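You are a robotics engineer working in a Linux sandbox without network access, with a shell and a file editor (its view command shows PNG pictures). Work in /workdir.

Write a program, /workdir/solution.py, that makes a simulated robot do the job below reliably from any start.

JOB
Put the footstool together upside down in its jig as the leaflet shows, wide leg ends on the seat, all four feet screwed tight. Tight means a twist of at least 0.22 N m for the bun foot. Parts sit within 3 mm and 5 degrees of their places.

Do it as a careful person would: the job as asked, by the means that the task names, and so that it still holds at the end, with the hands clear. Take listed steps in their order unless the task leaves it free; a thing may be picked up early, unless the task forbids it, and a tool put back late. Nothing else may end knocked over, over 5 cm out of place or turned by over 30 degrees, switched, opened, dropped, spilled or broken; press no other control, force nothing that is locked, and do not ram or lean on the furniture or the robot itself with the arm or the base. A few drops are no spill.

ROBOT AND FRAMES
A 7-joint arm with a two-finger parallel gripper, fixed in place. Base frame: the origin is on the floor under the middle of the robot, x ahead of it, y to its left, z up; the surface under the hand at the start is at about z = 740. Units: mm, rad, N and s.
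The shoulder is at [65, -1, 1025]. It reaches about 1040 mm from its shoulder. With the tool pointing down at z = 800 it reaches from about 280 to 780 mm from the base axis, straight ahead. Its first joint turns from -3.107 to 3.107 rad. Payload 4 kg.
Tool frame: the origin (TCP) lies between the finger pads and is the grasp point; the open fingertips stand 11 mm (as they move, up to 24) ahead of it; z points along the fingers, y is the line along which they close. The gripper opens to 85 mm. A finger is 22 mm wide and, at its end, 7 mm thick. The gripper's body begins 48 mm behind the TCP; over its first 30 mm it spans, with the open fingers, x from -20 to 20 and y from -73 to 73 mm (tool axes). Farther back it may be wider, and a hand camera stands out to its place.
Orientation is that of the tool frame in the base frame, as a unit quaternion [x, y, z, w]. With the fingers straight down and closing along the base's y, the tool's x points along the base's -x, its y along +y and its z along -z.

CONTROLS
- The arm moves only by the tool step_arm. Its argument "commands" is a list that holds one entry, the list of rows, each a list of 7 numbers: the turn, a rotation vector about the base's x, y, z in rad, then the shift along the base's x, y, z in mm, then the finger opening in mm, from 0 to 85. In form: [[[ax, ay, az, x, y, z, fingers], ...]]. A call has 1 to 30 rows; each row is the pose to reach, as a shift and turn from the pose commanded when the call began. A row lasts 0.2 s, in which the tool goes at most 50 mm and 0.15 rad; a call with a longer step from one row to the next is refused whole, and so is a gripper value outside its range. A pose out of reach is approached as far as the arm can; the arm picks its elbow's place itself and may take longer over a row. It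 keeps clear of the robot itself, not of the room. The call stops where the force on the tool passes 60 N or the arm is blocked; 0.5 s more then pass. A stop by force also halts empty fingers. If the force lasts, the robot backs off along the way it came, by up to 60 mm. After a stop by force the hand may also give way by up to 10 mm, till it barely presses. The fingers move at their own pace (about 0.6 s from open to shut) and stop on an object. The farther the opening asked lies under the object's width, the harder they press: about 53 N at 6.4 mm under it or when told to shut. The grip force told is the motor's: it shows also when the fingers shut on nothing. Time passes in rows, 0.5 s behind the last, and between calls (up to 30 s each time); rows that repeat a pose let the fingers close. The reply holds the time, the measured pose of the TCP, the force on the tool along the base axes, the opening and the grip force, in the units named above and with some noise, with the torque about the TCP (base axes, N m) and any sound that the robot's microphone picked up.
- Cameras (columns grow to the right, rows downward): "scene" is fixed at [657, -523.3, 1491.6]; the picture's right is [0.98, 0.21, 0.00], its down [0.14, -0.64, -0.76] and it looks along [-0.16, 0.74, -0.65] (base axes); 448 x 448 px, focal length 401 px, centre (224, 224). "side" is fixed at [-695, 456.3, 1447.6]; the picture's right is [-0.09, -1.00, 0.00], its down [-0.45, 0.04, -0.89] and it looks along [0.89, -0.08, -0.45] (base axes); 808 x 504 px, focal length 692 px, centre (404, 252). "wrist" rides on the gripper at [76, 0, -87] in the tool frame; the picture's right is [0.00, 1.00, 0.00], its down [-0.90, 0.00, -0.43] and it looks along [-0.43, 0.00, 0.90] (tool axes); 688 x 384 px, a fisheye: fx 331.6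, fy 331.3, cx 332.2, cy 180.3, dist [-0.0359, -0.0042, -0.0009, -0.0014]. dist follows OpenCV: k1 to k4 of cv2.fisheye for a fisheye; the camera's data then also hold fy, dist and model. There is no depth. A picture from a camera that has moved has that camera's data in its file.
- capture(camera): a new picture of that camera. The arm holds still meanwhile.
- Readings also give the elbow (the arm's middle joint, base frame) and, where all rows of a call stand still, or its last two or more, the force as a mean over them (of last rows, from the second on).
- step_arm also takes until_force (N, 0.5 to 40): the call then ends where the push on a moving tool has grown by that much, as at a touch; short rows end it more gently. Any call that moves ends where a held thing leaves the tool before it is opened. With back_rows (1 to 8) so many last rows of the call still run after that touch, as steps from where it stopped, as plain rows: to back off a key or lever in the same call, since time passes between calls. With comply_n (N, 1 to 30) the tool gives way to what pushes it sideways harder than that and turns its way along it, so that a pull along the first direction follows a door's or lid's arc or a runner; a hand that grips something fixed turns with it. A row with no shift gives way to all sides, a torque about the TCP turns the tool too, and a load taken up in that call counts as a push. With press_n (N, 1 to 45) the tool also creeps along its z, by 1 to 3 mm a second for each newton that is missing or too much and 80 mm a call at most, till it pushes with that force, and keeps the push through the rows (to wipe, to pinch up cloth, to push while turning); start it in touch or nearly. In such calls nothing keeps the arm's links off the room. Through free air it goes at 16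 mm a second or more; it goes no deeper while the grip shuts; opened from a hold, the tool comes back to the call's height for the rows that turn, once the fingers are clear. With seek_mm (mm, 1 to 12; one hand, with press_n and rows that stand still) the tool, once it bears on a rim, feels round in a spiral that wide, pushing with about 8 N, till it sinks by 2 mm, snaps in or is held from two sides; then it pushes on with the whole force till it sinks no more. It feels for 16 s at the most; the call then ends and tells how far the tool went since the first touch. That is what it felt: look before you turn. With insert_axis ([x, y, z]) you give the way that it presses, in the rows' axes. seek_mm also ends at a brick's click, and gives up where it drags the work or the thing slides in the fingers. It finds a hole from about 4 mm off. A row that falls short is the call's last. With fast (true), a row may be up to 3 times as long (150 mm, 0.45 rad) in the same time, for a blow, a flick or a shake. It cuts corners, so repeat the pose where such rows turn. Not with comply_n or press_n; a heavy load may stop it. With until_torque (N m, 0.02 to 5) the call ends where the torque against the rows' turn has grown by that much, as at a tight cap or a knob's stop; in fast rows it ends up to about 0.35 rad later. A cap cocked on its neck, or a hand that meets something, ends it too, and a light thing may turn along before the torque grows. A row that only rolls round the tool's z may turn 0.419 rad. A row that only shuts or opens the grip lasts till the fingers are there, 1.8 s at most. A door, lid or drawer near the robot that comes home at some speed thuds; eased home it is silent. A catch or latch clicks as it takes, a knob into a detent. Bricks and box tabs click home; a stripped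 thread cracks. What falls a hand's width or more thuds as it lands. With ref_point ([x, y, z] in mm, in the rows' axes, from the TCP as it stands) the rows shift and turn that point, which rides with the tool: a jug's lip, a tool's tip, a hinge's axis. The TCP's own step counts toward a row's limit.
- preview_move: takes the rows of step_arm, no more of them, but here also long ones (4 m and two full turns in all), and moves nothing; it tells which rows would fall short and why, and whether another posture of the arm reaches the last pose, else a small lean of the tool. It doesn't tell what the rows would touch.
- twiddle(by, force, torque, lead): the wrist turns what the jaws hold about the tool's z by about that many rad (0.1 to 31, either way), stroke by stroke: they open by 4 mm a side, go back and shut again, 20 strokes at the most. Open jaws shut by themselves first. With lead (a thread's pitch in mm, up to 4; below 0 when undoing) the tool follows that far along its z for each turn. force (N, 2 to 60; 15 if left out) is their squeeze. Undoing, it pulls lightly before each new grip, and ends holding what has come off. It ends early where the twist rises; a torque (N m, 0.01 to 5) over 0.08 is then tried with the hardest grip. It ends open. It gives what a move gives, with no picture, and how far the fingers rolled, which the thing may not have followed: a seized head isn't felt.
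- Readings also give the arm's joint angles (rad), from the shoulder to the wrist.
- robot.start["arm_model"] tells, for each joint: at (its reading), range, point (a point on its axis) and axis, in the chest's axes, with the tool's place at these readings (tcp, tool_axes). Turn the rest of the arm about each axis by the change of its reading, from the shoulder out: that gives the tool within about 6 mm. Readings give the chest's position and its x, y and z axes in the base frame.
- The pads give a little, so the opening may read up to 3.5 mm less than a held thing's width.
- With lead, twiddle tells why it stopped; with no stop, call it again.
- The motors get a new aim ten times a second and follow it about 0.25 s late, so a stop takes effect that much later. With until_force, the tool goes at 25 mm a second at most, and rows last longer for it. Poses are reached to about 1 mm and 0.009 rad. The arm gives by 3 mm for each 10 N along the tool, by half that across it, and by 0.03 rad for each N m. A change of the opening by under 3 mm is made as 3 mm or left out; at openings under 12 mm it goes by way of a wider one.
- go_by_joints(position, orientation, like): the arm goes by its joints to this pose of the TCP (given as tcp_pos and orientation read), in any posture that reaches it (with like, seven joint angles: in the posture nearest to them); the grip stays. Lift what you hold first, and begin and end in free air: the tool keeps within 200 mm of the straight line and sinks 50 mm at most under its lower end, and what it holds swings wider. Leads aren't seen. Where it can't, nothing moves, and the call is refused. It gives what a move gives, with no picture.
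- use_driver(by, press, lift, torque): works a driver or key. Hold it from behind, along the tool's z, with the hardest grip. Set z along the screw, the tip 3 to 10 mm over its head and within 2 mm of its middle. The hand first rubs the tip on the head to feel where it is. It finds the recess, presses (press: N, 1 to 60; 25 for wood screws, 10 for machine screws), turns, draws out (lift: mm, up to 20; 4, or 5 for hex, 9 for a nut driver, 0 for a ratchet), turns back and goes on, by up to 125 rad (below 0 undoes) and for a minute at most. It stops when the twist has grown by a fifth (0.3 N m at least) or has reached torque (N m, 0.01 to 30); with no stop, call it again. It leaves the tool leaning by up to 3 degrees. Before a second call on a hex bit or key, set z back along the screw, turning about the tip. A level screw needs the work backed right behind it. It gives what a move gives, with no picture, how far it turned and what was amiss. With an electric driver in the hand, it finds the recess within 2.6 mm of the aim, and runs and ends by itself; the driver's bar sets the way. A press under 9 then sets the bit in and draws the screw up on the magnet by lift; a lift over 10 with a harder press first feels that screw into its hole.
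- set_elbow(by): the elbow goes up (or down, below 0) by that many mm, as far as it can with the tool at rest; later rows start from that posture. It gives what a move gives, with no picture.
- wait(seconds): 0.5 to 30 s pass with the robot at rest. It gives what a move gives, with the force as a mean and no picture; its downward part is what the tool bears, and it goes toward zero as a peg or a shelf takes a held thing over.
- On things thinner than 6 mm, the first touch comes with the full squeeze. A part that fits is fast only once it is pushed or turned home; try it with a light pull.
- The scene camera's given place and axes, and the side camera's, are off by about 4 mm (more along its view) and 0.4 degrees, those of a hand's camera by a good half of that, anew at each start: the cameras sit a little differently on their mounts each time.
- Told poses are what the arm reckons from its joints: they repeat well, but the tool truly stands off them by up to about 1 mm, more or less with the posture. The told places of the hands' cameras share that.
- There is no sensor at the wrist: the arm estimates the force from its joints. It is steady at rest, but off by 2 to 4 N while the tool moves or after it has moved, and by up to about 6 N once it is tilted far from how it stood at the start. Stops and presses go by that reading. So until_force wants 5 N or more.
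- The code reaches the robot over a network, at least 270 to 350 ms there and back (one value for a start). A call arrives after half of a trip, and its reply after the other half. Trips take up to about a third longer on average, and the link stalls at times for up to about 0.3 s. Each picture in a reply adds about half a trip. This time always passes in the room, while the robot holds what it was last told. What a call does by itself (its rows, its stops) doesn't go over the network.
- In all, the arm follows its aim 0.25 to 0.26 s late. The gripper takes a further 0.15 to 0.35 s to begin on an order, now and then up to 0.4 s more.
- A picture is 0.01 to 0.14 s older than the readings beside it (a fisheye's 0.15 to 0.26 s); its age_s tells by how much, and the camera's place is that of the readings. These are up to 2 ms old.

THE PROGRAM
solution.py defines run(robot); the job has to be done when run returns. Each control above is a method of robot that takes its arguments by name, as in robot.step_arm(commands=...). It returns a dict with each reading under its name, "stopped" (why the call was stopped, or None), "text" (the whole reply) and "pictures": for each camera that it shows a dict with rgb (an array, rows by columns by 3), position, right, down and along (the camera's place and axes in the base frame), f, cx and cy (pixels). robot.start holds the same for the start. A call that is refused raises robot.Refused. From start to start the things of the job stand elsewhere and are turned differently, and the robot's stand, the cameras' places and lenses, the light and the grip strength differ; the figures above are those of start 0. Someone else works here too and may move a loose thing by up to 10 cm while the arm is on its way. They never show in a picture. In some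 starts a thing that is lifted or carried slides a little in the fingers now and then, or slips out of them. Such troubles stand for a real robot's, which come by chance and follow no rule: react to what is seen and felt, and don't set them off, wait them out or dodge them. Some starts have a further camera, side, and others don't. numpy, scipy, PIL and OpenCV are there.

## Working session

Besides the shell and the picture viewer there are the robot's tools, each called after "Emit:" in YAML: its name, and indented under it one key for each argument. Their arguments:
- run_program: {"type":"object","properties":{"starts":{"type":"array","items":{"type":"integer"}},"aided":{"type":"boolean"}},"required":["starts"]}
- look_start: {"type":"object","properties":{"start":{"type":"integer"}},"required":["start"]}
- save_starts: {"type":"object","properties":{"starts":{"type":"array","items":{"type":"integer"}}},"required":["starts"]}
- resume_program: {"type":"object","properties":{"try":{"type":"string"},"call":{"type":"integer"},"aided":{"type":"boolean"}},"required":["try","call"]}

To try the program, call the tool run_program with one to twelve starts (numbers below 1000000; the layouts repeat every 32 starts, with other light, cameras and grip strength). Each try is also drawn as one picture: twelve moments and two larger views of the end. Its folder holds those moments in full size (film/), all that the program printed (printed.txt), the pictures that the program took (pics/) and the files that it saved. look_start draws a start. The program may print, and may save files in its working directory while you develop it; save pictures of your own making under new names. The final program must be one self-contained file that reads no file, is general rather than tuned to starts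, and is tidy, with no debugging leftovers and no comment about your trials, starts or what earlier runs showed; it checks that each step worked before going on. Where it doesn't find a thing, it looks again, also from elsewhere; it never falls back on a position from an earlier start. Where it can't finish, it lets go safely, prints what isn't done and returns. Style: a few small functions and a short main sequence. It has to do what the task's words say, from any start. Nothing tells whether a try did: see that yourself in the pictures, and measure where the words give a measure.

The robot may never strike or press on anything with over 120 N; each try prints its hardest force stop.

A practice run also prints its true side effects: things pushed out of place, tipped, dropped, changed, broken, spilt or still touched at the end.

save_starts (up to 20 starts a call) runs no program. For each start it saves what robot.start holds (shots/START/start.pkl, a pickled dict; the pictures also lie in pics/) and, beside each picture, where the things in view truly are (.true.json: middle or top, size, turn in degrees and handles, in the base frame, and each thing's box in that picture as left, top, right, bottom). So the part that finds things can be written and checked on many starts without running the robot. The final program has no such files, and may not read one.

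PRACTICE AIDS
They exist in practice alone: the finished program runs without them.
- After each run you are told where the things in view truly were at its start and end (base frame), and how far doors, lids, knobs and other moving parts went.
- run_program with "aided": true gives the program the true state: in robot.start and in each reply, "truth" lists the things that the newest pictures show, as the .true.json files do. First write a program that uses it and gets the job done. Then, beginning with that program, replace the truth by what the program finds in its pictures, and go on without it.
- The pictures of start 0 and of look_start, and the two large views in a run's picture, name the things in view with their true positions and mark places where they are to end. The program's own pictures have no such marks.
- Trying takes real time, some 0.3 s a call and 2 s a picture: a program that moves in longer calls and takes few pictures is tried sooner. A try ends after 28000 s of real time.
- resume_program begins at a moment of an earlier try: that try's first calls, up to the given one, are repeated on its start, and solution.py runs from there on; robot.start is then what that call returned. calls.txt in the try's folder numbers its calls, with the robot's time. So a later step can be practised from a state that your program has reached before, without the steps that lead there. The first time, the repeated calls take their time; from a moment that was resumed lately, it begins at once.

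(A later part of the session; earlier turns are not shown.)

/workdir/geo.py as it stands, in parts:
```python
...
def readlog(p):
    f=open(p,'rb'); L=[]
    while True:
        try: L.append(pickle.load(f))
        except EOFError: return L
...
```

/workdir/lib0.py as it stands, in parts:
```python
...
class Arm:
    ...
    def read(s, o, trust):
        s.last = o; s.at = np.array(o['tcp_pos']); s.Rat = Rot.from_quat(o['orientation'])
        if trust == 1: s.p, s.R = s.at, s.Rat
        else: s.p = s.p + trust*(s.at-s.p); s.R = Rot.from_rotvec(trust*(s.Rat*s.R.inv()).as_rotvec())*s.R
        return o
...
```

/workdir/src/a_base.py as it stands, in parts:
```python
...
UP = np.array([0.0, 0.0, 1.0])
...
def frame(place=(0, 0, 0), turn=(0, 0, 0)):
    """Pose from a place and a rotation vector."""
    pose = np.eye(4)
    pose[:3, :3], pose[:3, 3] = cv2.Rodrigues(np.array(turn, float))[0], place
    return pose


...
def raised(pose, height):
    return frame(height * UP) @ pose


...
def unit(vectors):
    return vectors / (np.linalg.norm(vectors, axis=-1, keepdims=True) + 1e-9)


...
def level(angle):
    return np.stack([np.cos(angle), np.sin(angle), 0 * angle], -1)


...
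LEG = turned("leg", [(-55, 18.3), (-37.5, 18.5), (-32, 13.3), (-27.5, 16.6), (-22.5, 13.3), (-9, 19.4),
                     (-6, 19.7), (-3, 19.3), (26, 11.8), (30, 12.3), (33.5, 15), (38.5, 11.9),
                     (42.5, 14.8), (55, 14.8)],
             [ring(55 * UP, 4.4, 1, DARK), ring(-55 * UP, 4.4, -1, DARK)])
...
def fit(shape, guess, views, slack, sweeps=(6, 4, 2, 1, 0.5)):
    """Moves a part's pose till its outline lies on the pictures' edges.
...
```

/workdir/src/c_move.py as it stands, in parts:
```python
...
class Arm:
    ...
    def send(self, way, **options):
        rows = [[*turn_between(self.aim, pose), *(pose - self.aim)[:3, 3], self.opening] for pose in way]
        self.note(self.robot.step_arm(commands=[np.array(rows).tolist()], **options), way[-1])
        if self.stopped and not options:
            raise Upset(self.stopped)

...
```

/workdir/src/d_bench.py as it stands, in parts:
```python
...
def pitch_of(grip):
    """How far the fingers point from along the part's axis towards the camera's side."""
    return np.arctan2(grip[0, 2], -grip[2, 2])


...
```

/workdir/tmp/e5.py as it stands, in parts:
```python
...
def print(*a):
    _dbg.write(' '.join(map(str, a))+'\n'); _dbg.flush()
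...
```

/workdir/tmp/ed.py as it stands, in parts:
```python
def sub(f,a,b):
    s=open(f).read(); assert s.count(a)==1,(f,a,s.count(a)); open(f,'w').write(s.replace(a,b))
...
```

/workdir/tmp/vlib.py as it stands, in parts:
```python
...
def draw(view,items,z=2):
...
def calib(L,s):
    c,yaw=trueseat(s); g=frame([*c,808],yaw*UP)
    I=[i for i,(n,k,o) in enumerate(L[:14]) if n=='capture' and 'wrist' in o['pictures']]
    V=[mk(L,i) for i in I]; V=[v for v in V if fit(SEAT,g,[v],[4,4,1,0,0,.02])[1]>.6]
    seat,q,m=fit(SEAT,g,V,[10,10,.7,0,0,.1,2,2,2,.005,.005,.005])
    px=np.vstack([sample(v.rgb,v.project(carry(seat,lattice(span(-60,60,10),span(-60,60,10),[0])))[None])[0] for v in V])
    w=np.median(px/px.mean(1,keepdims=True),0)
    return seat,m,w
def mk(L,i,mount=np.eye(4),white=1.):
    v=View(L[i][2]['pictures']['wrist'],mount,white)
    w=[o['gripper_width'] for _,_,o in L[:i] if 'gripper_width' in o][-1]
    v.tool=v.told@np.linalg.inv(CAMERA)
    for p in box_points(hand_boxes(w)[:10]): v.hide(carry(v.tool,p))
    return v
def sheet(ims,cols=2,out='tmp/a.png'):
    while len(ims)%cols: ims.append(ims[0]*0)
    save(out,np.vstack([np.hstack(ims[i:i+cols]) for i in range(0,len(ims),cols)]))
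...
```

```bash
cd /workdir && sed -n 1,300p src/d_bench.py
```

```text
# ---------------------------------------------------------------- the bench as the robot knows it

class Bench:
    """The arm, the seat, the parts placed on it and the loose ones last seen."""

    def __init__(self, robot):
        self.robot, self.arm = robot, Arm(robot)
        self.seat, self.mount, self.white = None, np.eye(4), 1.0
        self.placed, self.loose, self.leaflet = [], [], np.zeros((0, 3))

    def look(self, hide_placed=True):
        """A wrist picture, with the fingers and the assembled parts left out."""
        for _ in range(3):
            view = View(self.robot.capture(camera="wrist")["pictures"]["wrist"], self.mount, self.white)
            view.tool = view.told @ np.linalg.inv(CAMERA)
            if self.arm.still_at(view.tool):
                break
        for points in box_points(hand_boxes(self.arm.width)[:10]):
            view.hide(carry(view.tool, points))
        for shape, goal in self.placed if hide_placed else []:
            view.hide(carry(self.seat @ goal, shape.bulk))
        if len(self.leaflet):
            self.carve(view)
        return view

    def carve(self, view):
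        """Frees the room kept for the leaflet wherever the picture sees through it to the table."""
        through = np.float32(view.table | (cv2.blur(view.tones[..., WOOD], (5, 5)) > 0.95)) * (1 - view.hidden)
        self.leaflet = self.leaflet[sample(through, view.project(self.leaflet)[None])[0] < 0.9]

    def look_round(self, centre, reach):
        """Looks for loose parts near a place and brings the list of them up to date."""
        view = self.look()
        near = [part for part in self.loose if across(part.pose[:3, 3] - centre) < reach]
        found = find_parts(view, self.seat, centre, reach, near)
        for k, old in product(range(len(found)), near):
            if found[k].notch is None and old.shape is STRETCHER and close(old.pose, found[k].pose, 15):
                found[k] = found[k]._replace(notch=old.notch)

        def outdated(part):
            place = part.pose[:3, 3]
            hidden = sample(view.hidden, view.project([[place]]), 1).any()
            in_sight = unit(view.eye[:3, 3] - place)[2] > 0.7 and not hidden
            return (in_sight and any(part is other for other in near)
                    or any(close(part.pose, other.pose, 30) for other in found))
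        self.loose = found + [part for part in self.loose if not outdated(part)]
        return found

    def forget(self, part):
        self.loose = [other for other in self.loose if not close(other.pose, part.pose, 20)]

    def obstacles(self):
        return np.vstack([carry(self.seat, JIG), self.leaflet,
                          *[carry(self.seat @ goal, shape.bulk) for shape, goal in self.placed],
                          *[carry(part.pose, part.shape.bulk) for part in self.loose]])

    def boxes(self):
        """The hand's boxes, and one round the part in it."""
        boxes, held = hand_boxes(self.arm.width), self.arm.held
        return np.vstack([boxes, box_round(within(held.grip, held.shape.bulk))]) if held else boxes

    def travel(self, goal):
        """Goes up, across and down again, just high enough to clear everything."""
        start, boxes, obstacles = self.arm.aim, self.boxes(), self.obstacles()
        lowest = self.seat[2, 3] + (-50 if close(start, goal, 40) else 70)
        for height in np.arange(min(start[2, 3], goal[2, 3]), 1150, 20):
            up, down = (drawn_in(raised(pose, max(height - pose[2, 3], 0))) for pose in (start, goal))
            if all(carry(pose, box_points(boxes))[..., 2].min() > lowest and gap(pose, boxes, obstacles) > 18
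                   for pose in [up, down] + arc(up, down, 20)):
                break
        else:
            up, down = (drawn_in(raised(pose, max(1150 - pose[2, 3], 0))) for pose in (start, goal))
        way = []
        for first, last in ((start, up), (up, down), (down, goal)):
            if not close(first, last, 0.5, 0.002):
                way += way[-1:] + arc(first, last)
        self.arm.follow(way)

    def check_grip(self, view):
        """Measures how the held part sits in the fingers; False if the picture doesn't show it."""
        held = self.arm.held
        slack = (3, 0.2, 4, 0.03, 0.15, 0.01 * (held.shape is STRETCHER), 0.7, 0, 0)
        best = (None, 0)
        for slide, swing in ((0, 0), (7, 0), (0, 0.15), (0, -0.15), (0, 0.35), (0, -0.35)):
            guess = view.tool @ frame(slide * UP, (0, swing, 0)) @ np.linalg.inv(held.grip)
            best = max(best, fit(held.shape, guess, [view], slack)[:2], key=lambda result: result[1])
            if best[1] > 0.6:
                break
        if best[1] > 0.35:
            self.arm.held = held._replace(grip=np.linalg.inv(best[0]) @ view.tool)
            view.hide(carry(best[0], held.shape.bulk))
        return best[1] > 0.35

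    def check_seat(self, view):
        """Follows the seat, which has some play in its jig."""
        seat, quality, _ = fit(SEAT, self.seat, [view], (2, 2, 0, 0, 0, 0.015))
        if quality > 0.5:
            self.seat = seat


def seat_guesses(bench):
    """Rough poses of the seat: from the first pictures, then from new ones with the arm elsewhere."""
    pictures = list(bench.robot.start["pictures"].values())
    for angle in (0.0, 0.9, -0.9, 1.6, -1.6, None):
        for picture in pictures:
            guess = rough_seat(View(picture), SEAT_HEIGHT)
            if guess is not None:
                yield guess
        if angle is not None:
            go_high(bench.arm, from_polar(480, angle, 1130, inward=-0.3))
            pictures = [bench.robot.capture(camera=name)["pictures"][name] for name in ("scene", "wrist")]


def go_high(arm, goal):
    """Moves well above the table into a posture with the elbow up."""
    arm.line(drawn_in(raised(arm.aim, max(0, 1100 - arm.aim[2, 3]))))
    try:
        arm.note(arm.robot.go_by_joints(
            position=goal[:3, 3].tolist(), orientation=Rotation.from_matrix(goal[:3, :3]).as_quat().tolist(),
            like=[float(heading(goal[:3, 3])), 0.3, 0, 1.3, 0, 1.5, 0]))
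    except arm.robot.Refused:
        arm.follow(arc(arm.aim, goal))


def find_seat(bench):
    """Finds the seat, then measures it together with the camera's mount and colour cast."""
    for guess in seat_guesses(bench):
        distance, angle = how_far(guess[:3, 3]), heading(guess[:3, 3])
        go_high(bench.arm, from_polar(min(distance, 530), angle, 1110))
        views = [bench.look()]
        seat, quality, _ = fit(SEAT, guess, views, (15, 15, 0, 0, 0, 0.1), (24, 16, 10, 6, 3, 1))
        if quality > 0.5:
            break
    else:
        return False
    bench.seat = seat
    for high, spin in ((1, -2.1), (0, -2.1), (0, 0), (0, 2.1), (1, 2.1)):
        bench.travel(from_polar(min(distance, 530 if high else 630), angle, 1110 if high else 1000, spin))
        views.append(bench.look())
    bench.seat, quality, bench.mount = fit(SEAT, seat, views, (10, 10, 0, 0, 0, 0.1, 3, 3, 4, 0.005, 0.005, 0.005))
    cloth = carry(bench.seat, lattice(span(-60, 60, 10), span(-60, 60, 10), [0]))
    colours = np.vstack([sample(view.rgb, view.project(cloth)[None])[0] for view in views]) + 1
    bench.white = np.median(colours / colours.mean(1, keepdims=True), 0)
    leaflet = lattice((178, 200, 222, 244), span(-250, 310, 18), span(-60, 200, 18))
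    bench.leaflet = carry(bench.seat, leaflet + np.outer(leaflet[:, 2] + 68, (0.35, 0, 0)))
    for view in views:
        bench.carve(view)
    return quality > 0.5


# ---------------------------------------------------------------- choosing how to hold a part

# Where the pads meet a part (its x and z), how far that is ahead of the TCP, the width there, and a cost.
HOLDS = {LEG: [(0, 45, 4, 29.6, 0), (0, 45, 13, 29.6, 0.05), (0, 45, 17, 29.6, 0.15),
               (0, -6, 12, 39.4, 0.8), (0, -46, 10, 37, 0.5)],
         FOOT: [(0, 1, 11, 41.6, 0), (0, 3, 13, 41.6, 0.05), (0, 4, 15, 41.6, 0.15), (0, -2, 14, 41.4, 0.3)],
         STRETCHER: [(x, z, depth, 26, abs(z) / 20 + abs(x - 45) / 300) for x in range(-105, 106, 30)
                     for z, depth in ((0, 17.5), (2.5, 20), (4, 22), (-4, 22))]}
# The tilts at which a part may be set down.
TILTS = {LEG: (0, 1.63, np.pi), FOOT: (0, 0.2, 0.4, 1.57, np.pi), STRETCHER: (0, 1.05, 1.35, np.pi)}
Grasp = namedtuple("Grasp", "tool opening held")


def spins(shape):
    """The turns about its z that leave a part looking the same."""
    count = 2 if shape is STRETCHER else 24
    return np.array([frame(turn=2 * np.pi * k / count * UP) for k in range(count)])


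def cheapest(costs, count):
    """Indices of the lowest finite costs, in rising order."""
    order = np.argsort(costs, axis=None)[:min(np.isfinite(costs).sum(), count)]
    return zip(*np.unravel_index(order, costs.shape))


def pitch_of(grip):
    """How far the fingers point from along the part's axis towards the camera's side."""
    return np.arctan2(grip[0, 2], -grip[2, 2])


def way_up(tool):
    """The steepest direction in which the pads slide along what is between them."""
    return unit(UP - tool[:3, 1] * tool[2, 1])


def backed_off(tool, distance):
    return drawn_in(frame(distance * way_up(tool)) @ tool)


def rise_for(shape, goal):
    """How far over its goal a part is when it just meets the tips of the rods."""
    return ROD_TIP - goal[2, 3] - shape.skin[:, 2].min()


def held_well(held):
    """Is the part held from above, with a hole in the camera's sight?"""
    x, _, z = held.grip[:3, 3]
    return -0.35 < pitch_of(held.grip) < 0.65 and z > 0 and (held.shape is not STRETCHER or 25 < x < 70)


def plan_placing(bench, held, goal, obstacles, margin=1):
    """The goal, turned about its axis so that the hand can bring the part there; None if it can't."""
    if not held_well(held):
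        return None
    goals = goal @ spins(held.shape)
    tools = bench.seat @ goals @ held.grip
    fits = reaches(tools, margin) & reaches(raised(tools, rise_for(held.shape, goal) + 14), margin)
    for k in np.argsort(abs(roll(tools))):
        if fits[k] and gap(tools[k], hand_boxes(held.width + 20), obstacles) > 3:
            return goals[k]
    return None


def plan_grasp(bench, part, goal, notch):
    """The handiest grasp of a loose part that is clear of everything; None if there is none."""
    if part.notch is None:
        return None
    pose = part.pose @ frame(turn=(np.pi * (part.notch != notch), 0, 0))
    options = [(Held(part.shape, frame((x, 0, z), (0, -pitch, 0)) @ DOWNWARD @ frame(-depth * UP), width),
                cost + (pitch - 0.04) ** 2)
               for x, z, depth, width, cost in HOLDS[part.shape] for pitch in np.arange(-20, 22) * 0.15]
    tools = pose @ spins(part.shape) @ np.array([held.grip for held, _ in options])[:, None]
    costs = (np.array([cost for _, cost in options])[:, None] + lean(tools) ** 2 + 2 * tools[..., 2, 1] ** 2
             + 0.04 * roll(tools) ** 2 + 0.05 * wrap(roll(tools) - roll(bench.arm.aim)) ** 2)
    costs[~(reaches(tools) & reaches(raised(tools, 30), 0)) | (lean(tools) > 1.05)] = np.inf
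    obstacles, placing, best = bench.obstacles(), {}, (np.inf, None)
    for k, turn in cheapest(costs, 1200):
        if costs[k, turn] >= best[0]:
            break
        held, tool = options[k][0], tools[k, turn]
        if k not in placing:
            end = plan_placing(bench, held, goal, obstacles, 10)
            placing[k] = 1 if end is None else 0.06 * roll(bench.seat @ end @ held.grip) ** 2
        for spare, cost in ((24, 0), (13, 0.3)):
            cost += costs[k, turn] + placing[k]
            if cost < best[0]:
                room = room_for(tool, held.width, held.width + spare, bench.seat, obstacles)
                cost += 0.08 * max(8 - room, 0) if room > 3 else np.inf
                best = min(best, (cost, Grasp(tool, held.width + spare, held)), key=lambda item: item[0])
    return best[1]


def room_for(tool, width, opening, seat, obstacles):
    """The least gap that the open hand has on its way down to a pose; zero if it can't shut there."""
    boxes = hand_boxes(opening)
    room = 40 * (min(headroom(tool, boxes, seat), headroom(tool, hand_boxes(width), seat)) > 1.2)
    for height in (0, 15, 35, 60, 90):
        if room > 3:
            room = min(room, gap(frame(height * way_up(tool)) @ tool, boxes, obstacles))
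    return room


def tipped(shape, tilt):
    """A part's pose over the middle of its place on a surface, when it is tipped over its edge."""
    skin = shape.skin[:, :3]
    pose = frame((np.sign(tilt) * skin[:, 0].max() * (1 - abs(np.cos(tilt))), 0, 0), (0, tilt, 0))
    return raised(pose, -carry(pose, skin)[:, 2].min())


def plan_parking(bench, avoid):
    """A tool pose that sets the held part down on a free patch of the board, and the pose it comes to rest in.

    The part is set as nearly upright as the hand can. One that has to lie is put farther out
    with its top towards the robot, where the hand can lean to it.
    """
    held, obstacles = bench.arm.held, np.vstack([bench.obstacles(), *avoid])
    room = 40 if held.shape is STRETCHER else 120
    spots = lattice(span(-30 - room, -30 + room, 40), np.outer(span(185, 385, 40), (1, -1)), [-56])
    patches = np.array([bench.seat @ frame(spot) @ spin for spot, spin in product(spots, spins(FOOT))])[:, None]
    tilts = np.outer(TILTS[held.shape], (1, -1)).ravel()[1:]
    poses, lying = patches @ np.array([tipped(held.shape, tilt) for tilt in tilts]), abs(tilts) > 1.5
    rests = np.where(lying[:, None, None], poses, patches @ tipped(held.shape, 0))
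    tools, places = poses @ held.grip, poses[..., :3, 3]
    outward = (poses[..., :3, 2] * level(heading(places))).sum(-1)
    costs = (lean(tools) ** 2 + 0.04 * roll(tools) ** 2 + ((how_far(places) - 500 - 130 * lying) / 200) ** 2
             + np.linalg.norm(places - bench.arm.pose[:3, 3], axis=-1) / 800 + 3 * abs(tilts) + outward * lying)
    costs[~reaches(tools) | (lean(tools) > 1.2)] = np.inf
    hand, body = hand_boxes(held.width + 20), box_round(held.shape.bulk)
    for k in cheapest(costs, 4000):
        if gap(rests[k], body, obstacles) > 22 and headroom(tools[k], hand, bench.seat) > 0 and all(
                gap(raised(tools[k], height), hand, obstacles) > 22 for height in (0, 40, 90)):
            return tools[k], rests[k]
    return None, None


# ---------------------------------------------------------------- fetching parts

# Places to look at for loose parts, in the seat's frame.
LOOKOUTS = [(0, 300), (-10, -230), (-20, -380), (-140, -300), (130, -390), (-130, 280), (170, 300),
            (0, 0), (0, 480), (-150, 0), (150, 0), (280, -380), (280, 420)]


def search(bench, shape, notch, near):
    """Yields loose parts of a kind: those seen before, then those seen from one lookout after another."""
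    def ranked(parts):
        return sorted((part for part in parts if part.shape is shape), key=lambda part: (
            part.notch == (not notch), surface(bench.seat, part.pose[:3, 3]) < SEAT_HEIGHT - 1,
            (part.pose[2, 2] < 0.95) - part.quality + how_far(part.pose[:3, 3]) / 1000))
```

```bash
cd /workdir && sed -n 300,570p src/d_bench.py; cat src/z_debug.py; cat tmp/ed.py
```

```text
            (part.pose[2, 2] < 0.95) - part.quality + how_far(part.pose[:3, 3]) / 1000))

    yield from ranked(part for part in bench.loose if part.quality > 0.7)
    lookouts = sorted(LOOKOUTS, key=lambda place: np.linalg.norm(np.subtract(place, near)))
    for place, spin in [*product(lookouts, [0]), *product(lookouts[:9], [1.4])]:
        target = carry(bench.seat, (*place, -56))
        bench.travel(viewpoint(target, 400, spin))
        yield from ranked(bench.look_round(target, 330))


def pick(bench, part, goal, notch, sides):
    """Takes a loose part, looking at it again on the way down; False if it isn't there or can't be taken."""
    grasp = plan_grasp(bench, part, goal, notch)
    for attempt in range(5):
        place = part.pose[:3, 3]
        bench.travel(backed_off(grasp.tool, 100) if grasp else viewpoint(place, 240, 0.6 * attempt))
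        found = [other for other in bench.look_round(place, 150)
                 if other.shape is part.shape and other.notch in sides]
        if not found:
            return False
        part = min(found, key=lambda other: apart(other.pose, part.pose)[0] + 100 * (other.notch != notch))
        grasp, before = plan_grasp(bench, part, goal, notch), grasp
        if grasp is None and part.notch is not None:
            return False
        if grasp and before and close(before.tool, grasp.tool, 15, 0.3) and close_in(bench, part, grasp):
            return True
    return False


def fetch(bench, shape, goal, near, notch):
    """Takes a part of a kind; a stretcher that lies the wrong way up only if there is no other."""
    turns = bench.arm.reply["joint angles"]
    if turns[1] < -0.2 or abs(turns[4]) > 1.5 or turns[5] < -1.2:
        withdraw(bench)
    return any(pick(bench, part, goal, notch, sides) for sides in ((notch, None), (notch, None, not notch))
               for part in search(bench, shape, notch, near) if part.notch in sides)


def close_in(bench, part, grasp):
    """Goes down round a part while it stays where it was, and grips it; False leaves the hand open."""
    arm, tool = bench.arm, grasp.tool
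    arm.opening = grasp.opening
    tips = carry(tool, box_points(hand_boxes(grasp.opening)))[..., 2].min()
    above = carry(part.pose, part.shape.bulk)[:, 2].max() - tips + 12
    arm.line(backed_off(tool, min(above, 100)))
    slack = (3, 3, 1, 0.03, 0.03, 0.03 * (part.shape is STRETCHER))
    for down in (False, True):
        seen, quality, _ = fit(part.shape, part.pose, [bench.look()], slack)
        goal = frame((seen - part.pose)[:3, 3] * (1, 1, 0)) @ tool
        if quality < 0.35 or not close(seen, part.pose, 6) or not down and arm.feel(goal) > 3:
            arm.line(backed_off(arm.aim, 30))
            return False
    arm.fingers(0)
    if abs(arm.width - grasp.held.width) > 4:
        arm.fingers(grasp.opening)
        return False
    arm.held = grasp.held
    bench.forget(part)
    bench.check_grip(bench.look())
    return True


def park(bench):
    """Sets the held part down on a free patch of the board."""
    arm, shape, avoid = bench.arm, bench.arm.held.shape, []
    for _ in range(4):
        tool, rest = plan_parking(bench, avoid)
        if tool is None:
            return
        bench.travel(drawn_in(raised(tool, 35)))
        arm.feel(raised(tool, -5))
        if arm.pose[2, 3] < tool[2, 3] + 7:
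            arm.let_go()
            bench.loose.append(Part(shape, squared(shape, rest), 1, None if shape is STRETCHER else False))
            return
        avoid.append(carry(rest, shape.bulk))


def withdraw(bench):
    """Takes the hand up out of the way, and the arm into its usual posture."""
    place = bench.arm.pose[:3, 3]
    high = from_polar(np.clip(how_far(place), 350, 530), heading(place), 1110)
    with suppress(Upset):
        bench.travel(high)
    with suppress(Upset):
        go_high(bench.arm, high)


def recover(bench):
    """Withdraws the hand, open unless it still holds its part; all loose parts are then in doubt."""
    arm = bench.arm
    bench.loose = [part._replace(quality=0) for part in bench.loose]
    with suppress(Upset):
        if arm.held is None:
            arm.fingers(min(arm.width + 20, 85))
    withdraw(bench)
    with suppress(Upset):
        if arm.held is None:
            arm.fingers(70)


# ---------------------------------------------------------------- assembling

PITCH, THREAD = 1.25, 5.0


def onto_rods(bench, goal):
    """Brings the held part over its rods and lowers it till they are in its holes."""
    arm, shape = bench.arm, bench.arm.held.shape
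    rise = rise_for(shape, goal)
    holes = lattice([-110.3, 110.3] if shape is STRETCHER else [0], [0], [shape.skin[:, 2].min()])
    ways = level(np.array([0, 2, 4, 1, 3, 5]) * np.pi / 3)

    def over(height, offset=0 * UP):
        return frame(offset + (rise + height) * UP) @ bench.seat @ goal @ arm.held.grip

    bench.travel(over(14))
    for offset in (0 * UP, 0 * UP, *1.6 * ways, *3 * ways):
        for _ in range(3):
            view = bench.look()
            if not bench.check_grip(view) or not held_well(arm.held) or too_far(over(10), -3):
                return False
            bench.check_seat(view)
            if close(arm.pose, over(12), 5, 0.04):
                break
            arm.line(over(12))
        arm.line(over(4.5, offset))
        arm.aim = between(arm.aim, arm.pose, 0.6)
        if arm.feel(over(-11, offset)) > 6 and shape is FOOT:
            arm.seek()
        bench.check_grip(bench.look())
        sunk = within(bench.seat, carry(arm.pose @ np.linalg.inv(arm.held.grip), holes))
        if (sunk[:, 2] < ROD_TIP - 4.5).all() and (abs(abs(sunk[:, :2]) - ROD) < 5).all():
            return True
        arm.line(drawn_in(raised(arm.aim, 4 + max(ROD_TIP + 8 - sunk[:, 2].min(), 0))))
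    return False


def slide_home(bench, goal):
    """Lowers the part along its rods, wiggling it where it catches, and lets go; lifts it off if it sticks."""
    arm = bench.arm
    top, height = arm.aim, (bench.seat @ goal @ arm.held.grip)[2, 3]
    for wiggle in (0, 1, 2, 1.5):
        if wiggle:
            pressed = raised(arm.aim, -3)
            arm.send([frame(wiggle * level(k * np.pi / 3)) @ pressed for k in range(7)] + [pressed])
        if arm.pose[2, 3] > height + 4.5:
            arm.feel(raised(arm.aim, height - 1.5 - arm.aim[2, 3]))
        if arm.pose[2, 3] < height + 4.5:
            arm.let_go()
            return True
    arm.line(raised(top, 20))
    return False


def put_on(bench, goal):
    """Puts the held part at its goal, or sets it down for a new grip; True in the first case."""
    turned_goal = plan_placing(bench, bench.arm.held, goal, bench.obstacles())
    if turned_goal is not None and onto_rods(bench, turned_goal) and slide_home(bench, turned_goal):
        return True
    park(bench)
    if turned_goal is not None:
        raise Upset("the part didn't go onto its rod")
    return False


def seen_at(bench, shape, goal):
    """Looks from above whether a part sits at its goal."""
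    pose, here = bench.seat @ goal, bench.arm.aim
    lifted = raised(here, pose[2, 3] + shape.skin[:, 2].max() + 65 - here[2, 3])
    above = across((here - pose)[:3, 3]) < 60
    for tool in (drawn_in(lifted) if above else viewpoint(pose[:3, 3], 240), viewpoint(pose[:3, 3], 260, 1.2)):
        with suppress(Upset):
            bench.travel(tool)
        slack = (2, 2, 3, 0.02, 0.02, 0.01 * (shape is STRETCHER))
        seen, quality, _ = fit(shape, pose, [bench.look(hide_placed=False)], slack)
        if quality > 0.4 and close(seen, pose, 3, 0.08):
            return True
    return False


def install(bench, shape, goal, near, notch=False):
    """Fetches a part and puts it at its goal, given in the seat's frame; False if that fails."""
    for _ in range(14):
        try:
            if not (bench.arm.held or fetch(bench, shape, goal, near, notch)):
                return False
            there = put_on(bench, goal)
        except Upset:
            recover(bench)
            there, near = not bench.arm.held and seen_at(bench, shape, goal), (0, 0)
        if there:
            bench.placed.append((shape, goal))
            return True
    return False


def screw(bench, goal):
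    """Runs a foot down its thread with a light grip, then tightens it with the hardest; True when it is tight."""
    arm, centre, rolled = bench.arm, (bench.seat @ goal)[:3, 3], 0
    for outward in np.arange(0, 0.5, 0.01):
        tool = from_polar(0, heading(centre), 0, 0, 0, -outward)
        tool[:3, 3] = centre - 14 * tool[:3, 2]
        if not too_far(tool):
            break

    def place(turn):
        return tool[:3, 3] - min(turn * PITCH / 2 / np.pi, THREAD) * UP

    arm.opening = 60
    bench.travel(tool)
    for _ in range(7):
        arm.spin(2.9, place(rolled), (52, 39.5))
        rolled += arm.spin(-2.9, place(rolled + 5), (39.5, 39.5), until_torque=0.5)
        if rolled * PITCH / 2 / np.pi > THREAD - 0.2:
            break
    for torque in (0.45, 0.45, 0.4, 0.35, 0.3):
        arm.note(bench.robot.twiddle(by=4, force=25, torque=torque, lead=PITCH))
        tight = "rose to the torque" in arm.stopped
        if tight:
            break
    arm.spin(0, arm.aim[:3, 3], (60, 60))
    return tight and seen_at(bench, FOOT, raised(goal, -THREAD))


def fasten(bench, goal):
    for _ in range(3):
        try:
            if screw(bench, goal):
                return True
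        except Upset:
            recover(bench)
    return False


def assemble(bench):
    """Does the leaflet's steps in their order; returns the step that failed, or None."""
    if not find_seat(bench):
        return "finding the seat"
    rods = lattice((ROD, -ROD), (-ROD, ROD))
    for rod in rods:
        if not install(bench, LEG, frame((*rod, 55)), (0, 300)):
            return "setting the legs on their rods"
    for notch_up, angle in ((True, -np.pi / 4), (False, np.pi / 4)):
        if not install(bench, STRETCHER, frame(118 * UP, angle * UP), (-10, -230), notch_up):
            return "laying the stretchers on the legs"
    for rod in rods:
        if not (install(bench, FOOT, frame((*rod, 145)), (-20, -380)) and fasten(bench, frame((*rod, 145)))):
            return "screwing on the feet"
    return None


def run(robot):
    bench = Bench(robot)
    try:
        failed = assemble(bench)
    except (Upset, robot.Refused) as trouble:
        failed = f"the step under way ({trouble})"
    if bench.seat is not None:
        with suppress(Upset, robot.Refused):
            if bench.arm.held:
                park(bench)
            recover(bench)
    if failed:
        print(f"Not done: {failed}, and what follows it.")
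    else:
        print("The footstool is assembled and its feet are tight.")


# ---- debug tail
import pickle, time, traceback
np.set_printoptions(precision=2, suppress=True, linewidth=200)
_dbg = open('dbg.txt', 'w')
_R = None
LIMIT = 1250
def _say(*a):
    _dbg.write(f'[{_R.n} t{_R.t:.0f}] ' + ' '.join(map(str, a)) + '\n'); _dbg.flush()
class _Over(BaseException): pass
class _Log:
    def __init__(s, robot):
        s.r = robot; s.start = robot.start; s.Refused = robot.Refused; s.n = 0; s.t = 0; s.f = open('log.pkl', 'wb')
        pickle.dump(('start', {}, s.start), s.f)
    def __getattr__(s, name):
        def call(**kw):
            if s.t > LIMIT: raise _Over()
            try: o = getattr(s.r, name)(**kw)
            except s.Refused as e:
                _say('REFUSED', name, e); pickle.dump(('refused', kw, {'text': str(e)}), s.f); s.n += 1; raise
            s.n += 1; s.t = o.get('time_s', s.t)
            pickle.dump((name, kw, o), s.f); s.f.flush()
            if o.get('stopped'): _say('   stop:', o['stopped'][:70], o.get('tcp_pos'), o.get('ft_force'))
            for k in o:
                if 'heard' in k or 'reach' in k: _say('   NOTE', k, o[k])
            return o
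        return call
def _brief(x):
    if isinstance(x, Shape): return x.name
    if isinstance(x, Part): return f'{x.shape.name}{x.pose[:3,3].round()} up{x.pose[2,2]:.2f} q{x.quality:.2f}' + (' N' if x.notch else '')
    if isinstance(x, Grasp): return f'lean {lean(x.tool):.2f} roll {roll(x.tool):.2f} pitch {pitch_of(x.held.grip):.2f} z {x.held.grip[2,3]:.0f} open {x.opening:.0f}'
    if isinstance(x, list): return '; '.join(map(_brief, x))
    if isinstance(x, np.ndarray): return str(x[:3, 3]) if x.shape == (4, 4) else str(x)
    return str(x) if x is None or isinstance(x, (bool, np.bool_, float)) else ''
def _trace(name):
    f = globals()[name]
    def g(*a, **k):
        t = time.process_time()
        try: r = f(*a, **k)
        except Upset as e: _say(name, 'UPSET', e); raise
        _say(name, _brief(a[1]) if len(a) > 1 else '', '->', _brief(r), f'({time.process_time()-t:.1f}s)')
        return r
    globals()[name] = g
for _n in ('find_seat', 'find_parts', 'pick', 'plan_grasp', 'close_in', 'park', 'onto_rods', 'slide_home', 'seen_at', 'screw', 'recover', 'withdraw', 'install'): _trace(_n)
_fit = fit
def fit(shape, guess, views, slack, *a):
    r = _fit(shape, guess, views, slack, *a)
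    if slack is not LOOSE:
        d = np.linalg.inv(guess) @ r[0]
        _say('      fit', shape.name, r[0][:3, 3].round(1), 'moved', d[:3, 3].round(1), Rotation.from_matrix(d[:3, :3]).as_rotvec().round(2), f'q{r[1]:.2f}', r[2][:3, 3].round(1) if len(slack) > 6 else '')
    return r
_run = run
def run(robot):
    global _R
    _R = _Log(robot)
    try: _run(_R)
    except _Over: print('time limit of the debug build')
    except Exception: _say(traceback.format_exc()); raise
    _say('end')
def sub(f,a,b):
    s=open(f).read(); assert s.count(a)==1,(f,a,s.count(a)); open(f,'w').write(s.replace(a,b))
def cut(f,a,b,new):
    s=open(f).read(); assert s.count(a)==1,(f,a,s.count(a)); i=s.index(a); j=s.index(b,i+1) if b else len(s); open(f,'w').write(s[:i]+new+s[j:])
A,B,C,D='src/a_base.py','src/b_find.py','src/c_move.py','src/d_bench.py'
```

```bash
cd /workdir && cp -r src src_v3 && cat > tmp/e20.py <<'EOF'
exec(open('tmp/ed.py').read())
sub(D,'''    for wiggle in (0, 1, 2, 1.5):
        if wiggle:
            pressed = raised(arm.aim, -3)
            arm.send([frame(wiggle * level(k * np.pi / 3)) @ pressed for k in range(7)] + [pressed])
''','''    for radius in (0, 2, 3, 3, 4):
        if radius:
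            pressed = raised(top, arm.pose[2, 3] - 2 - top[2, 3])
            arm.send([frame(radius * min(1, (k + 1) / 3, (15 - k) / 3) * level(k * np.pi / 5)) @ pressed
                      for k in range(16)])
''')
EOF
python tmp/e20.py; ls runs | tail -20; cat tmp/sl.py; cat tmp/d.sh
```

```text
011_start23
011_start6
011_start9
012_start11
012_start15
012_start17
012_start3
012_start5
012_start8
013_start36
013_start42
013_start45
013_start47
013_start52
013_start56
013_start61
013_start62
014_start52
015_start45
016_start61
import re,sys,glob
for f in sorted(glob.glob('runs/01[13]_*/dbg.txt')):
    T=open(f).read().split('\n')
    for i,l in enumerate(T):
        if '] pick ' in l and 'True' in l:
            nx=[x for x in T[i+1:i+3] if ' fit ' in x and 'seat' not in x][:1]
            for x in nx:
                m=re.search(r'moved \[(.*?)\] \[(.*?)\] q([\d.]+)',x); d=[float(v) for v in m[1].split()]; r=[float(v) for v in m[2].split()]; q=float(m[3])
                if max(map(abs,d))>1.8 or max(map(abs,r))>.04 or q<.6: print(f[5:-8],x[:140])
#!/bin/bash
grep -v -E "fit |plan_grasp.*lean|find_parts|close_in.*True|the force on the tool changed|torque grew|rose to the torque|pick.*True|slide_home.*True|onto_rods.*True|seen_at.*True" runs/$1/dbg.txt | cut -c1-${2:-150}
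```

```bash
cd /workdir && ls runs/013_start61 2>/dev/null; sed -n 1,400p runs/013_start61/dbg.txt | awk -F'[][ ]' '{n=$2+0; if (n>=45 && n<=100) print}' | cut -c1-220
```

```text
calls.txt
dbg.txt
film
film.png
log.pkl
pics
printed.txt
solution.py
[46 t90] slide_home [-78. -78.  55.] -> True (0.0s)
[46 t90] install leg -> True (1.5s)
[46 t90] plan_grasp leg[238. 471. 807.] up1.00 q0.76 -> lean 0.15 roll 0.00 pitch 0.15 z 49 open 54 (0.0s)
[48 t94] find_parts [558.14 303.18 808.  ] -> leg[259. 549. 807.] up1.00 q0.99; leg[237. 471. 807.] up1.00 q0.86 (1.1s)
[48 t94] plan_grasp leg[237. 471. 807.] up1.00 q0.86 -> lean 0.15 roll 0.00 pitch 0.15 z 49 open 54 (0.0s)
[50 t98]       fit leg [237.2 471.  807.2] moved [0.1 0.2 0.2] [0. 0. 0.] q0.94 
[52 t101]       fit leg [237.2 470.9 806.6] moved [-0.   0.1 -0.4] [ 0. -0. -0.] q0.89 
[54 t103]       fit leg [237.1 471.  806.9] moved [-0.2  0.   0.3] [-0.  0.  0.] q0.85 [0.1 0.  0. ]
[54 t103] close_in leg[237. 471. 807.] up1.00 q0.86 -> True (0.1s)
[54 t103] pick leg[238. 471. 807.] up1.00 q0.76 -> True (1.3s)
[56 t109]       fit leg [ 555.7  413.8 1024.2] moved [-1.5  0.2  6.8] [0.07 0.18 0.  ] q0.15 [2. 0. 0.]
[56 t109]       fit leg [ 554.7  412.7 1013.8] moved [-3.9 -0.   3.3] [-0.01  0.09  0.  ] q0.11 [-0.2  0.   0. ]
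[56 t109]       fit leg [ 561.6  419.5 1022.2] moved [0.1 0.  4.2] [0.06 0.11 0.  ] q0.20 [0.3 0.  0. ]
[56 t109]       fit leg [ 553.7  411.9 1020.4] moved [2.7 0.2 2.9] [ 0.11  0.01 -0.  ] q0.40 [3. 0. 0.]
[56 t109]       fit leg [ 567.9  425.9 1024.3] moved [0.4 0.  3.9] [-0.05  0.08  0.  ] q0.16 [0.4 0.  0. ]
[56 t109]       fit leg [ 544.9  402.8 1019.5] moved [ 0.1  0.  -0.7] [ 0.    0.03 -0.  ] q0.16 [0.1 0.  0. ]
[56 t109]       fit seat [558.5 304.2 808. ] moved [1.  0.5 0. ] [ 0.  0. -0.] q1.00 
[58 t110]       fit leg [ 552.4  408.7 1018.3] moved [-8.6  0.   3.3] [ 0.03  0.13 -0.  ] q0.34 [0.2 0.  0. ]
[58 t110]       fit leg [ 554.6  409.9 1002. ] moved [-8.4  0.  -6.4] [-0.08  0.24  0.  ] q0.50 [0.5 0.  0. ]
[58 t110]       fit leg [ 556.2  412.3 1024.9] moved [-8.8 -0.1 10.2] [ 0.01  0.25 -0.  ] q0.10 [-0.8  0.   0. ]
[58 t110]       fit leg [ 552.1  408.4 1014.8] moved [-2.2 -0.  -0.6] [ 0.03 -0.02  0.  ] q0.25 [-0.3  0.   0. ]
[58 t110]       fit leg [ 568.2  425.  1020.1] moved [-0.9  0.   1.5] [-0.01 -0.17  0.  ] q0.11 [0.2 0.  0. ]
[58 t110]       fit leg [ 551.9  408.1 1011.6] moved [ 7.8  0.  -2.6] [ 0.03 -0.19  0.  ] q0.33 [0.2 0.  0. ]
[58 t110]       fit seat [558.3 304.4 808. ] moved [-0.   0.2  0. ] [ 0.  0. -0.] q0.94 
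[60 t112]       fit leg [ 557.3  414.5 1014.7] moved [-0.2  0.  -0.5] [-0.   -0.02 -0.  ] q0.44 [0. 0. 0.]
[60 t112]       fit leg [ 553.1  409.9 1005.8] moved [-9.9 -0.  -3.5] [-0.02  0.08  0.  ] q1.00 [-0.3  0.   0. ]
[60 t112]       fit seat [557.7 304.2 808. ] moved [-0.6  0.3  0. ] [ 0.  0. -0.] q0.97 
[68 t122]    stop: stopped in row 4: the force on the tool changed by as much as was aske [552.1, 409.4, 1075.1] [-2.0, -0.2, -3.3]
[69 t123]    stop: stopped in row 3: the force on the tool changed by as much as was aske [551.4, 409.3, 1074.5] [-2.2, 0.1, -1.9]
[70 t123]       fit leg [ 558.9  416.4 1005.2] moved [ 0.6 -0.  -2.8] [ 0.01 -0.    0.  ] q0.96 [-0.1  0.   0. ]
[72 t125]       fit leg [ 558.3  416.5 1014.1] moved [ 0.2 -0.  -0.8] [-0. -0. -0.] q0.93 [-0.1  0.   0. ]
[72 t125]       fit seat [558.3 304.4 808. ] moved [ 0.6 -0.3  0. ] [ 0.  0. -0.] q0.59 
[74 t128]    stop: stopped in row 4: the force on the tool changed by as much as was aske [552.2, 408.0, 1074.2] [-2.8, 0.4, -3.0]
[76 t129]       fit leg [557.9 414.3 990.3] moved [ 0.2 -0.  -2.1] [-0. -0.  0.] q0.93 [-0.2  0.   0. ]
[76 t129] onto_rods [78. 78. 55.] -> True (0.6s)
[77 t134]    stop: stopped in row 16: the force on the tool changed by as much as was ask [549.8, 407.1, 994.6] [-2.3, -1.2, -0.9]
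[78 t135]    stop: stopped in row 3: the force on the tool changed by as much as was aske [550.5, 407.4, 995.0] [-1.5, -1.3, -2.2]
[80 t139]    stop: stopped in row 3: the force on the tool changed by as much as was aske [551.0, 408.1, 993.8] [-1.3, -0.4, -3.0]
[81 t141]    stop: stopped in row 3: the force on the tool changed by as much as was aske [551.1, 408.1, 992.6] [-2.4, -0.7, -2.1]
[83 t145]    stop: stopped in row 3: the force on the tool changed by as much as was aske [551.2, 406.0, 989.8] [-4.2, -2.2, -2.0]
[84 t146]    stop: stopped in row 3: the force on the tool changed by as much as was aske [551.3, 406.4, 989.9] [-4.8, -3.0, -1.6]
[86 t150]    stop: stopped in row 6: the force on the tool changed by as much as was aske [549.5, 406.6, 973.9] [-5.6, -4.1, -0.7]
[87 t152]    stop: stopped in row 3: the force on the tool changed by as much as was aske [549.1, 406.1, 973.9] [-5.9, -3.2, -1.0]
[90 t155] slide_home [78. 78. 55.] -> False (0.1s)
[93 t163] park  -> None (0.1s)
[97 t170] withdraw  -> None (0.0s)
[98 t171] recover  -> None (0.0s)
[100 t173]       fit leg [563.1 413.1 862.1] moved [ 2.  -4.2 -0.9] [ 0.02  0.01 -0.  ] q0.05 
```

```bash
cd /workdir && cat tmp/vlib.py; cat tmp/v3.py | head -40; grep -n "fit leg" runs/013_start61/dbg.txt | head -5; grep -n "fit seat" runs/013_start61/dbg.txt | head -3
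```

```text
import sys; sys.path.insert(0,'.')
from geo import readlog, trueseat, save, truth0
exec(''.join(open(f'src/{n}.py').read() for n in ('a_base','b_find','c_move','d_bench')))
np.set_printoptions(precision=2,suppress=True,linewidth=200)
import time, pickle
NAME={'leg':' leg','foot':'bun','stretcher':'stretcher'}
def draw(view,items,z=2):
    im=cv2.resize((255*(view.lens['rgb']/255)**.7).astype('u1'),None,fx=z,fy=z,interpolation=cv2.INTER_CUBIC)
    im[cv2.resize(view.hidden,None,fx=z,fy=z)>.5,1]+=25
    for it in items:
        shape,pose=it[:2]
        pts,_,tones=outline(shape,pose,view)
        for p in view.project(carry(pose,pts)):
            x,y=((p+.5)*z-.5).round().astype(int)
            if 0<=y<im.shape[0] and 0<=x<im.shape[1]: im[y,x]=(0,255,255)
        if len(it)>2: cv2.putText(im,f'{shape.name[0]}{it[2]:.2f}',tuple((view.project(pose[:3,3])*z+[12,0]).astype(int).tolist()),0,.45,(255,255,0),1)
    return im
def calib(L,s):
    c,yaw=trueseat(s); g=frame([*c,808],yaw*UP)
    I=[i for i,(n,k,o) in enumerate(L[:14]) if n=='capture' and 'wrist' in o['pictures']]
    V=[mk(L,i) for i in I]; V=[v for v in V if fit(SEAT,g,[v],[4,4,1,0,0,.02])[1]>.6]
    seat,q,m=fit(SEAT,g,V,[10,10,.7,0,0,.1,2,2,2,.005,.005,.005])
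    px=np.vstack([sample(v.rgb,v.project(carry(seat,lattice(span(-60,60,10),span(-60,60,10),[0])))[None])[0] for v in V])
    w=np.median(px/px.mean(1,keepdims=True),0)
    return seat,m,w
def mk(L,i,mount=np.eye(4),white=1.):
    v=View(L[i][2]['pictures']['wrist'],mount,white)
    w=[o['gripper_width'] for _,_,o in L[:i] if 'gripper_width' in o][-1]
    v.tool=v.told@np.linalg.inv(CAMERA)
    for p in box_points(hand_boxes(w)[:10]): v.hide(carry(v.tool,p))
    return v
def sheet(ims,cols=2,out='tmp/a.png'):
    while len(ims)%cols: ims.append(ims[0]*0)
    save(out,np.vstack([np.hstack(ims[i:i+cols]) for i in range(0,len(ims),cols)]))
SH={'leg':LEG,'foot':FOOT,'stretcher':STRETCHER,'seat':SEAT}
def load_run(r): return readlog(f'runs/{r}/log.pkl'), pickle.load(open(f'runs/{r}/ev.pkl','rb'))
def view_of(L,e,mount=None,seat=None,hide=True):
    v=View(L[e['n']][2]['pictures']['wrist'],e['mount'] if mount is None else mount,e['white']); v.tool=v.told@np.linalg.inv(CAMERA)
    for p in box_points(hand_boxes(e['width'])[:10]): v.hide(carry(v.tool,p))
    for n,g in e['placed'] if hide else []: v.hide(carry((e['seat'] if seat is None else seat)@g,SH[n].bulk))
    return v
def recal(L,E,z=808,sz=.02):
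    g=E[0]['res'][0].copy(); g[2,3]=z
    V=[mk(L,i) for i in range(E[0]['n'],E[1]['n']+1) if L[i][0]=='capture']
    return fit(SEAT,g,V,(10,10,sz,0,0,.1,3,3,4,.005,.005,.005))+(V,)
def rv(P): return Rotation.from_matrix(P[:3,:3]).as_rotvec()
exec(open('tmp/dlib.py').read())
for r in sys.argv[1:]:
    R=Run(r); seen=set(); tot=np.zeros(3,int); T0=time.time(); cnt=0
    for n in R.finds:
        v=mk(R.L,n,R.mount,R.white)
        if v.eye[2,3]<1080: continue
        T=R.truth(n); key=(tuple(np.round(v.eye[:3,3]/30)),tuple(np.round(sum(c for _,c,_,_ in T)/20)) if T else ())
        if key in seen: continue
        seen.add(key); v=R.view(n); C=R.centre(v); P=find_parts(v,R.seat,C,330,[]); cnt+=1; msg=[]
        for s,c,t,y in T:
            ok=any(p.shape is s and np.linalg.norm(p.pose[:3,3]-c)<10 and abs(np.degrees(np.arccos(np.clip(p.pose[2,2],-1,1)))-t)%180<15 for p in P) or s is STRETCHER and any(p.shape is s and np.linalg.norm(p.pose[:3,3]-c)<10 for p in P)
            due=np.linalg.norm((c-C)[:2])<300 and unit(v.eye[:3,3]-c)[2]>.68 and not sample(v.hidden,v.project(carry(frame(c),lattice([-18,18],[-18,18],[0])))[None],1).any()
            if due: tot[0]+=1; tot[1]+=not ok
            if due and not ok: msg.append(f'MISS {s.name}{within(R.seat,c).round()} t{t}')
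        for p in P:
            if not any(p.shape is s and np.linalg.norm(p.pose[:3,3]-c)<15 for s,c,t,y in T): tot[2]+=1; msg.append(f'FALSE {p.shape.name}{within(R.seat,p.pose[:3,3]).round()} up{p.pose[2,2]:.2f} q{p.quality:.2f}')
            elif p.shape is STRETCHER:
                t=min(T,key=lambda x:np.linalg.norm(p.pose[:3,3]-x[1]))[2]
                if p.notch is not None and (t<90)!=p.notch: msg.append(f'NOTCH t{t}')
        if msg: print(r[9:],n,'; '.join(msg),flush=True)
    print('==',r,'views',cnt,'due/miss/false',tot,f'{(time.time()-T0)/cnt:.1f}s')
8:[19 t38]       fit leg [456.6 527.5 806.7] moved [-0.   0.2 -0.3] [-0. -0. -0.] q1.00 
9:[21 t41]       fit leg [456.6 527.4 806.1] moved [-0.   0.2 -0.9] [-0. -0. -0.] q0.95 
10:[23 t44]       fit leg [456.5 527.2 806.1] moved [ 0.  -0.  -1.1] [-0.01 -0.    0.  ] q0.98 [-0.2  0.   0. ]
13:[25 t49]       fit leg [ 668.4  303.6 1017.4] moved [0.5 0.  0.3] [ 0.   -0.01  0.  ] q0.94 [0. 0. 0.]
15:[28 t53]       fit leg [669.2 304.2 992.6] moved [ 0.1  0.  -0. ] [ 0. -0.  0.] q0.94 [0. 0. 0.]
1:[3 t9]       fit seat [556.5 302.4 808. ] moved [ -9.3 -10.    0. ] [0. 0. 0.] q0.96 
2:[13 t26]       fit seat [557.7 303.5 808. ] moved [ 1.6 -0.1  0. ] [ 0.  0. -0.] q0.96 [-1.5 -2.3 -0.2]
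14:[25 t49]       fit seat [558.4 303.6 808. ] moved [ 0.6 -0.4  0. ] [0. 0. 0.] q0.98 
```

```bash
cd /workdir && cat > tmp/g1.py <<'EOF'
exec(open('tmp/vlib.py').read())
L=readlog('runs/013_start61/log.pkl')
seat,m,w=calib(L,61%32)
print([ (i,n) for i,(n,k,o) in enumerate(L) if 52<=i<=61])
v0=mk(L,54,m,w)
P0=fit(LEG,frame((237.1,471,806.9)),[v0],(3,3,3,.05,.05,0))[0]
grip=np.linalg.inv(P0)@v0.tool
slack=(3,.2,4,.03,.15,0,.7,0,0)
# keep the leg's y along the tool's y
R=P0.copy(); y=v0.tool[:3,1]; z=P0[:3,2]; x=unit(np.cross(y,z)); R[:3,:3]=np.array([x,np.cross(z,x),z]).T
if (np.linalg.inv(R)@v0.tool)[1,1]>0: R=R@frame(turn=np.pi*UP)
grip=np.linalg.inv(R)@v0.tool; print(grip)
ims=[]
for i in (56,58,60):
    v=mk(L,i,m,w); res=[]
    t=time.time()
    for slide,swing in product((0,8,16),(0,.15,-.15,.35,-.35,.55,-.55)):
        g=v.tool@frame(slide*UP,(0,swing,0))@np.linalg.inv(grip)
        p,q,_=fit(LEG,g,[v],slack); res.append((q,slide,swing,p))
    print(i,time.time()-t,[(round(float(q),2),a,b) for q,a,b,_ in res if q>.4])
    q,_,_,p=max(res,key=lambda r:r[0]); G=np.linalg.inv(p)@v.tool; print(G[:3,3],pitch_of(G),G[:3,1])
    ims.append(draw(v,[(LEG,p,q)],1))
sheet(ims)
EOF
OMP_NUM_THREADS=1 python tmp/g1.py
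```

```text
[(52, 'capture'), (53, 'step_arm'), (54, 'capture'), (55, 'step_arm'), (56, 'capture'), (57, 'step_arm'), (58, 'capture'), (59, 'step_arm'), (60, 'capture'), (61, 'step_arm')]
[[ 0.99  0.    0.15 -0.32]
 [ 0.   -1.   -0.    0.01]
 [ 0.15  0.   -0.99 48.67]
 [ 0.    0.    0.    1.  ]]
56 0.05035066604614258 []
[-0.32  0.01 48.67] 0.14967139414689382 [ 0. -1.  0.]
58 0.049813270568847656 []
[-0.32  0.01 48.67] 0.1496713941468938 [ 0. -1.  0.]
60 0.04906058311462402 []
[-0.32  0.01 48.67] 0.14967139414689384 [ 0. -1.  0.]<string>:24: RuntimeWarning: invalid value encountered in divide
```

```bash
cd /workdir && cat tmp/dlib.py | head -40
```

```text
exec(open('tmp/vlib.py').read())
import re
RODS=lattice((ROD,-ROD),(-ROD,ROD))
GOALS=[(LEG,frame((*r,55))) for r in RODS]+[(STRETCHER,frame(118*UP,a*UP)) for a in (-np.pi/4,np.pi/4)]+[(FOOT,frame((*r,145))) for r in RODS]
class Run:
    def __init__(s,r):
        s.r=r; s.L=L=readlog(f'runs/{r}/log.pkl'); c,yaw=trueseat(int(r.split('start')[1])%32); g=frame([*c,808],yaw*UP)
        s.lines=open(f'runs/{r}/dbg.txt').read().split('\n'); n0=int([l for l in s.lines if 'find_seat' in l][0][1:].split()[0])
        V=[mk(L,i) for i in range(n0+1) if L[i][0]=='capture' and 'wrist' in L[i][2]['pictures']]
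        s.seat,_,s.mount=fit(SEAT,g,V,(10,10,0,0,0,.1,3,3,4,.005,.005,.005))
        px=np.vstack([sample(v.rgb,v.project(carry(s.seat,lattice(span(-60,60,10),span(-60,60,10),[0])))[None])[0] for v in V])+1
        s.white=np.median(px/px.mean(1,keepdims=True),0)
        s.inst=[(int(l[1:].split()[0]),'True' in l) for l in s.lines if '] install ' in l]
        s.finds=[int(l[1:].split()[0]) for l in s.lines if '] find_parts' in l]
    def placed(s,n): return [g for g,(k,ok) in zip(GOALS,s.inst) if k<=n and ok]
    def view(s,n):
        v=mk(s.L,n,s.mount,s.white)
        for sh,g in s.placed(n): v.hide(carry(s.seat@g,sh.bulk))
        return v
    def truth(s,n):
        out=[]
        for t in s.L[n][2].get('truth',[]):
            sh=LEG if ' leg' in t['name'] else FOOT if 'bun' in t['name'] else STRETCHER if 'stretcher' in t['name'] else None
            if sh and not any(sh is a and np.linalg.norm((s.seat@g)[:3,3]-t['centre'])<8 for a,g in s.placed(n)): out.append((sh,np.array(t['centre']),t['tilt'],t['yaw']))
        return out
    def centre(s,v):
        tool=v.tool; d=tool[:3,:3]@[-np.sin(.3),0,np.cos(.3)]; e=v.eye[:3,3]; return e+d*(752-e[2])/d[2]
```

```bash
cd /workdir && sed -i "s#exec(open('tmp/vlib.py').read())#exec(open('tmp/dlib.py').read())#; s#^L=readlog.*#RR=Run('013_start61'); L=RR.L#; s#^seat,m,w=.*#seat,m,w=RR.seat,RR.mount,RR.white#" tmp/g1.py && OMP_NUM_THREADS=1 python tmp/g1.py
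```

```text
[(52, 'capture'), (53, 'step_arm'), (54, 'capture'), (55, 'step_arm'), (56, 'capture'), (57, 'step_arm'), (58, 'capture'), (59, 'step_arm'), (60, 'capture'), (61, 'step_arm')]
[[ 0.99  0.    0.15 -0.37]
 [-0.   -1.    0.   -0.26]
 [ 0.15 -0.   -0.99 48.6 ]
 [ 0.    0.    0.    1.  ]]
56 0.2602815628051758 [(0.43, 0, -0.15), (0.62, 16, -0.15), (0.44, 16, 0.35), (0.56, 16, -0.35), (0.56, 16, -0.55)]
[-4.28 -0.27 73.46] 0.3432977198659155 [ 0. -1. -0.]
58 0.26067161560058594 [(0.51, 16, 0), (0.61, 16, -0.15), (0.43, 16, 0.35), (0.74, 16, -0.35), (1.0, 16, -0.55)]
[-10.55  -0.21  63.31] 0.6979512813799108 [-0. -1. -0.]
60 0.2591240406036377 [(0.72, 8, -0.55), (0.48, 16, -0.15), (0.85, 16, -0.35), (0.81, 16, -0.55)]
[-10.24  -0.36  63.73] 0.6318967649352959 [ 0. -1. -0.]
```

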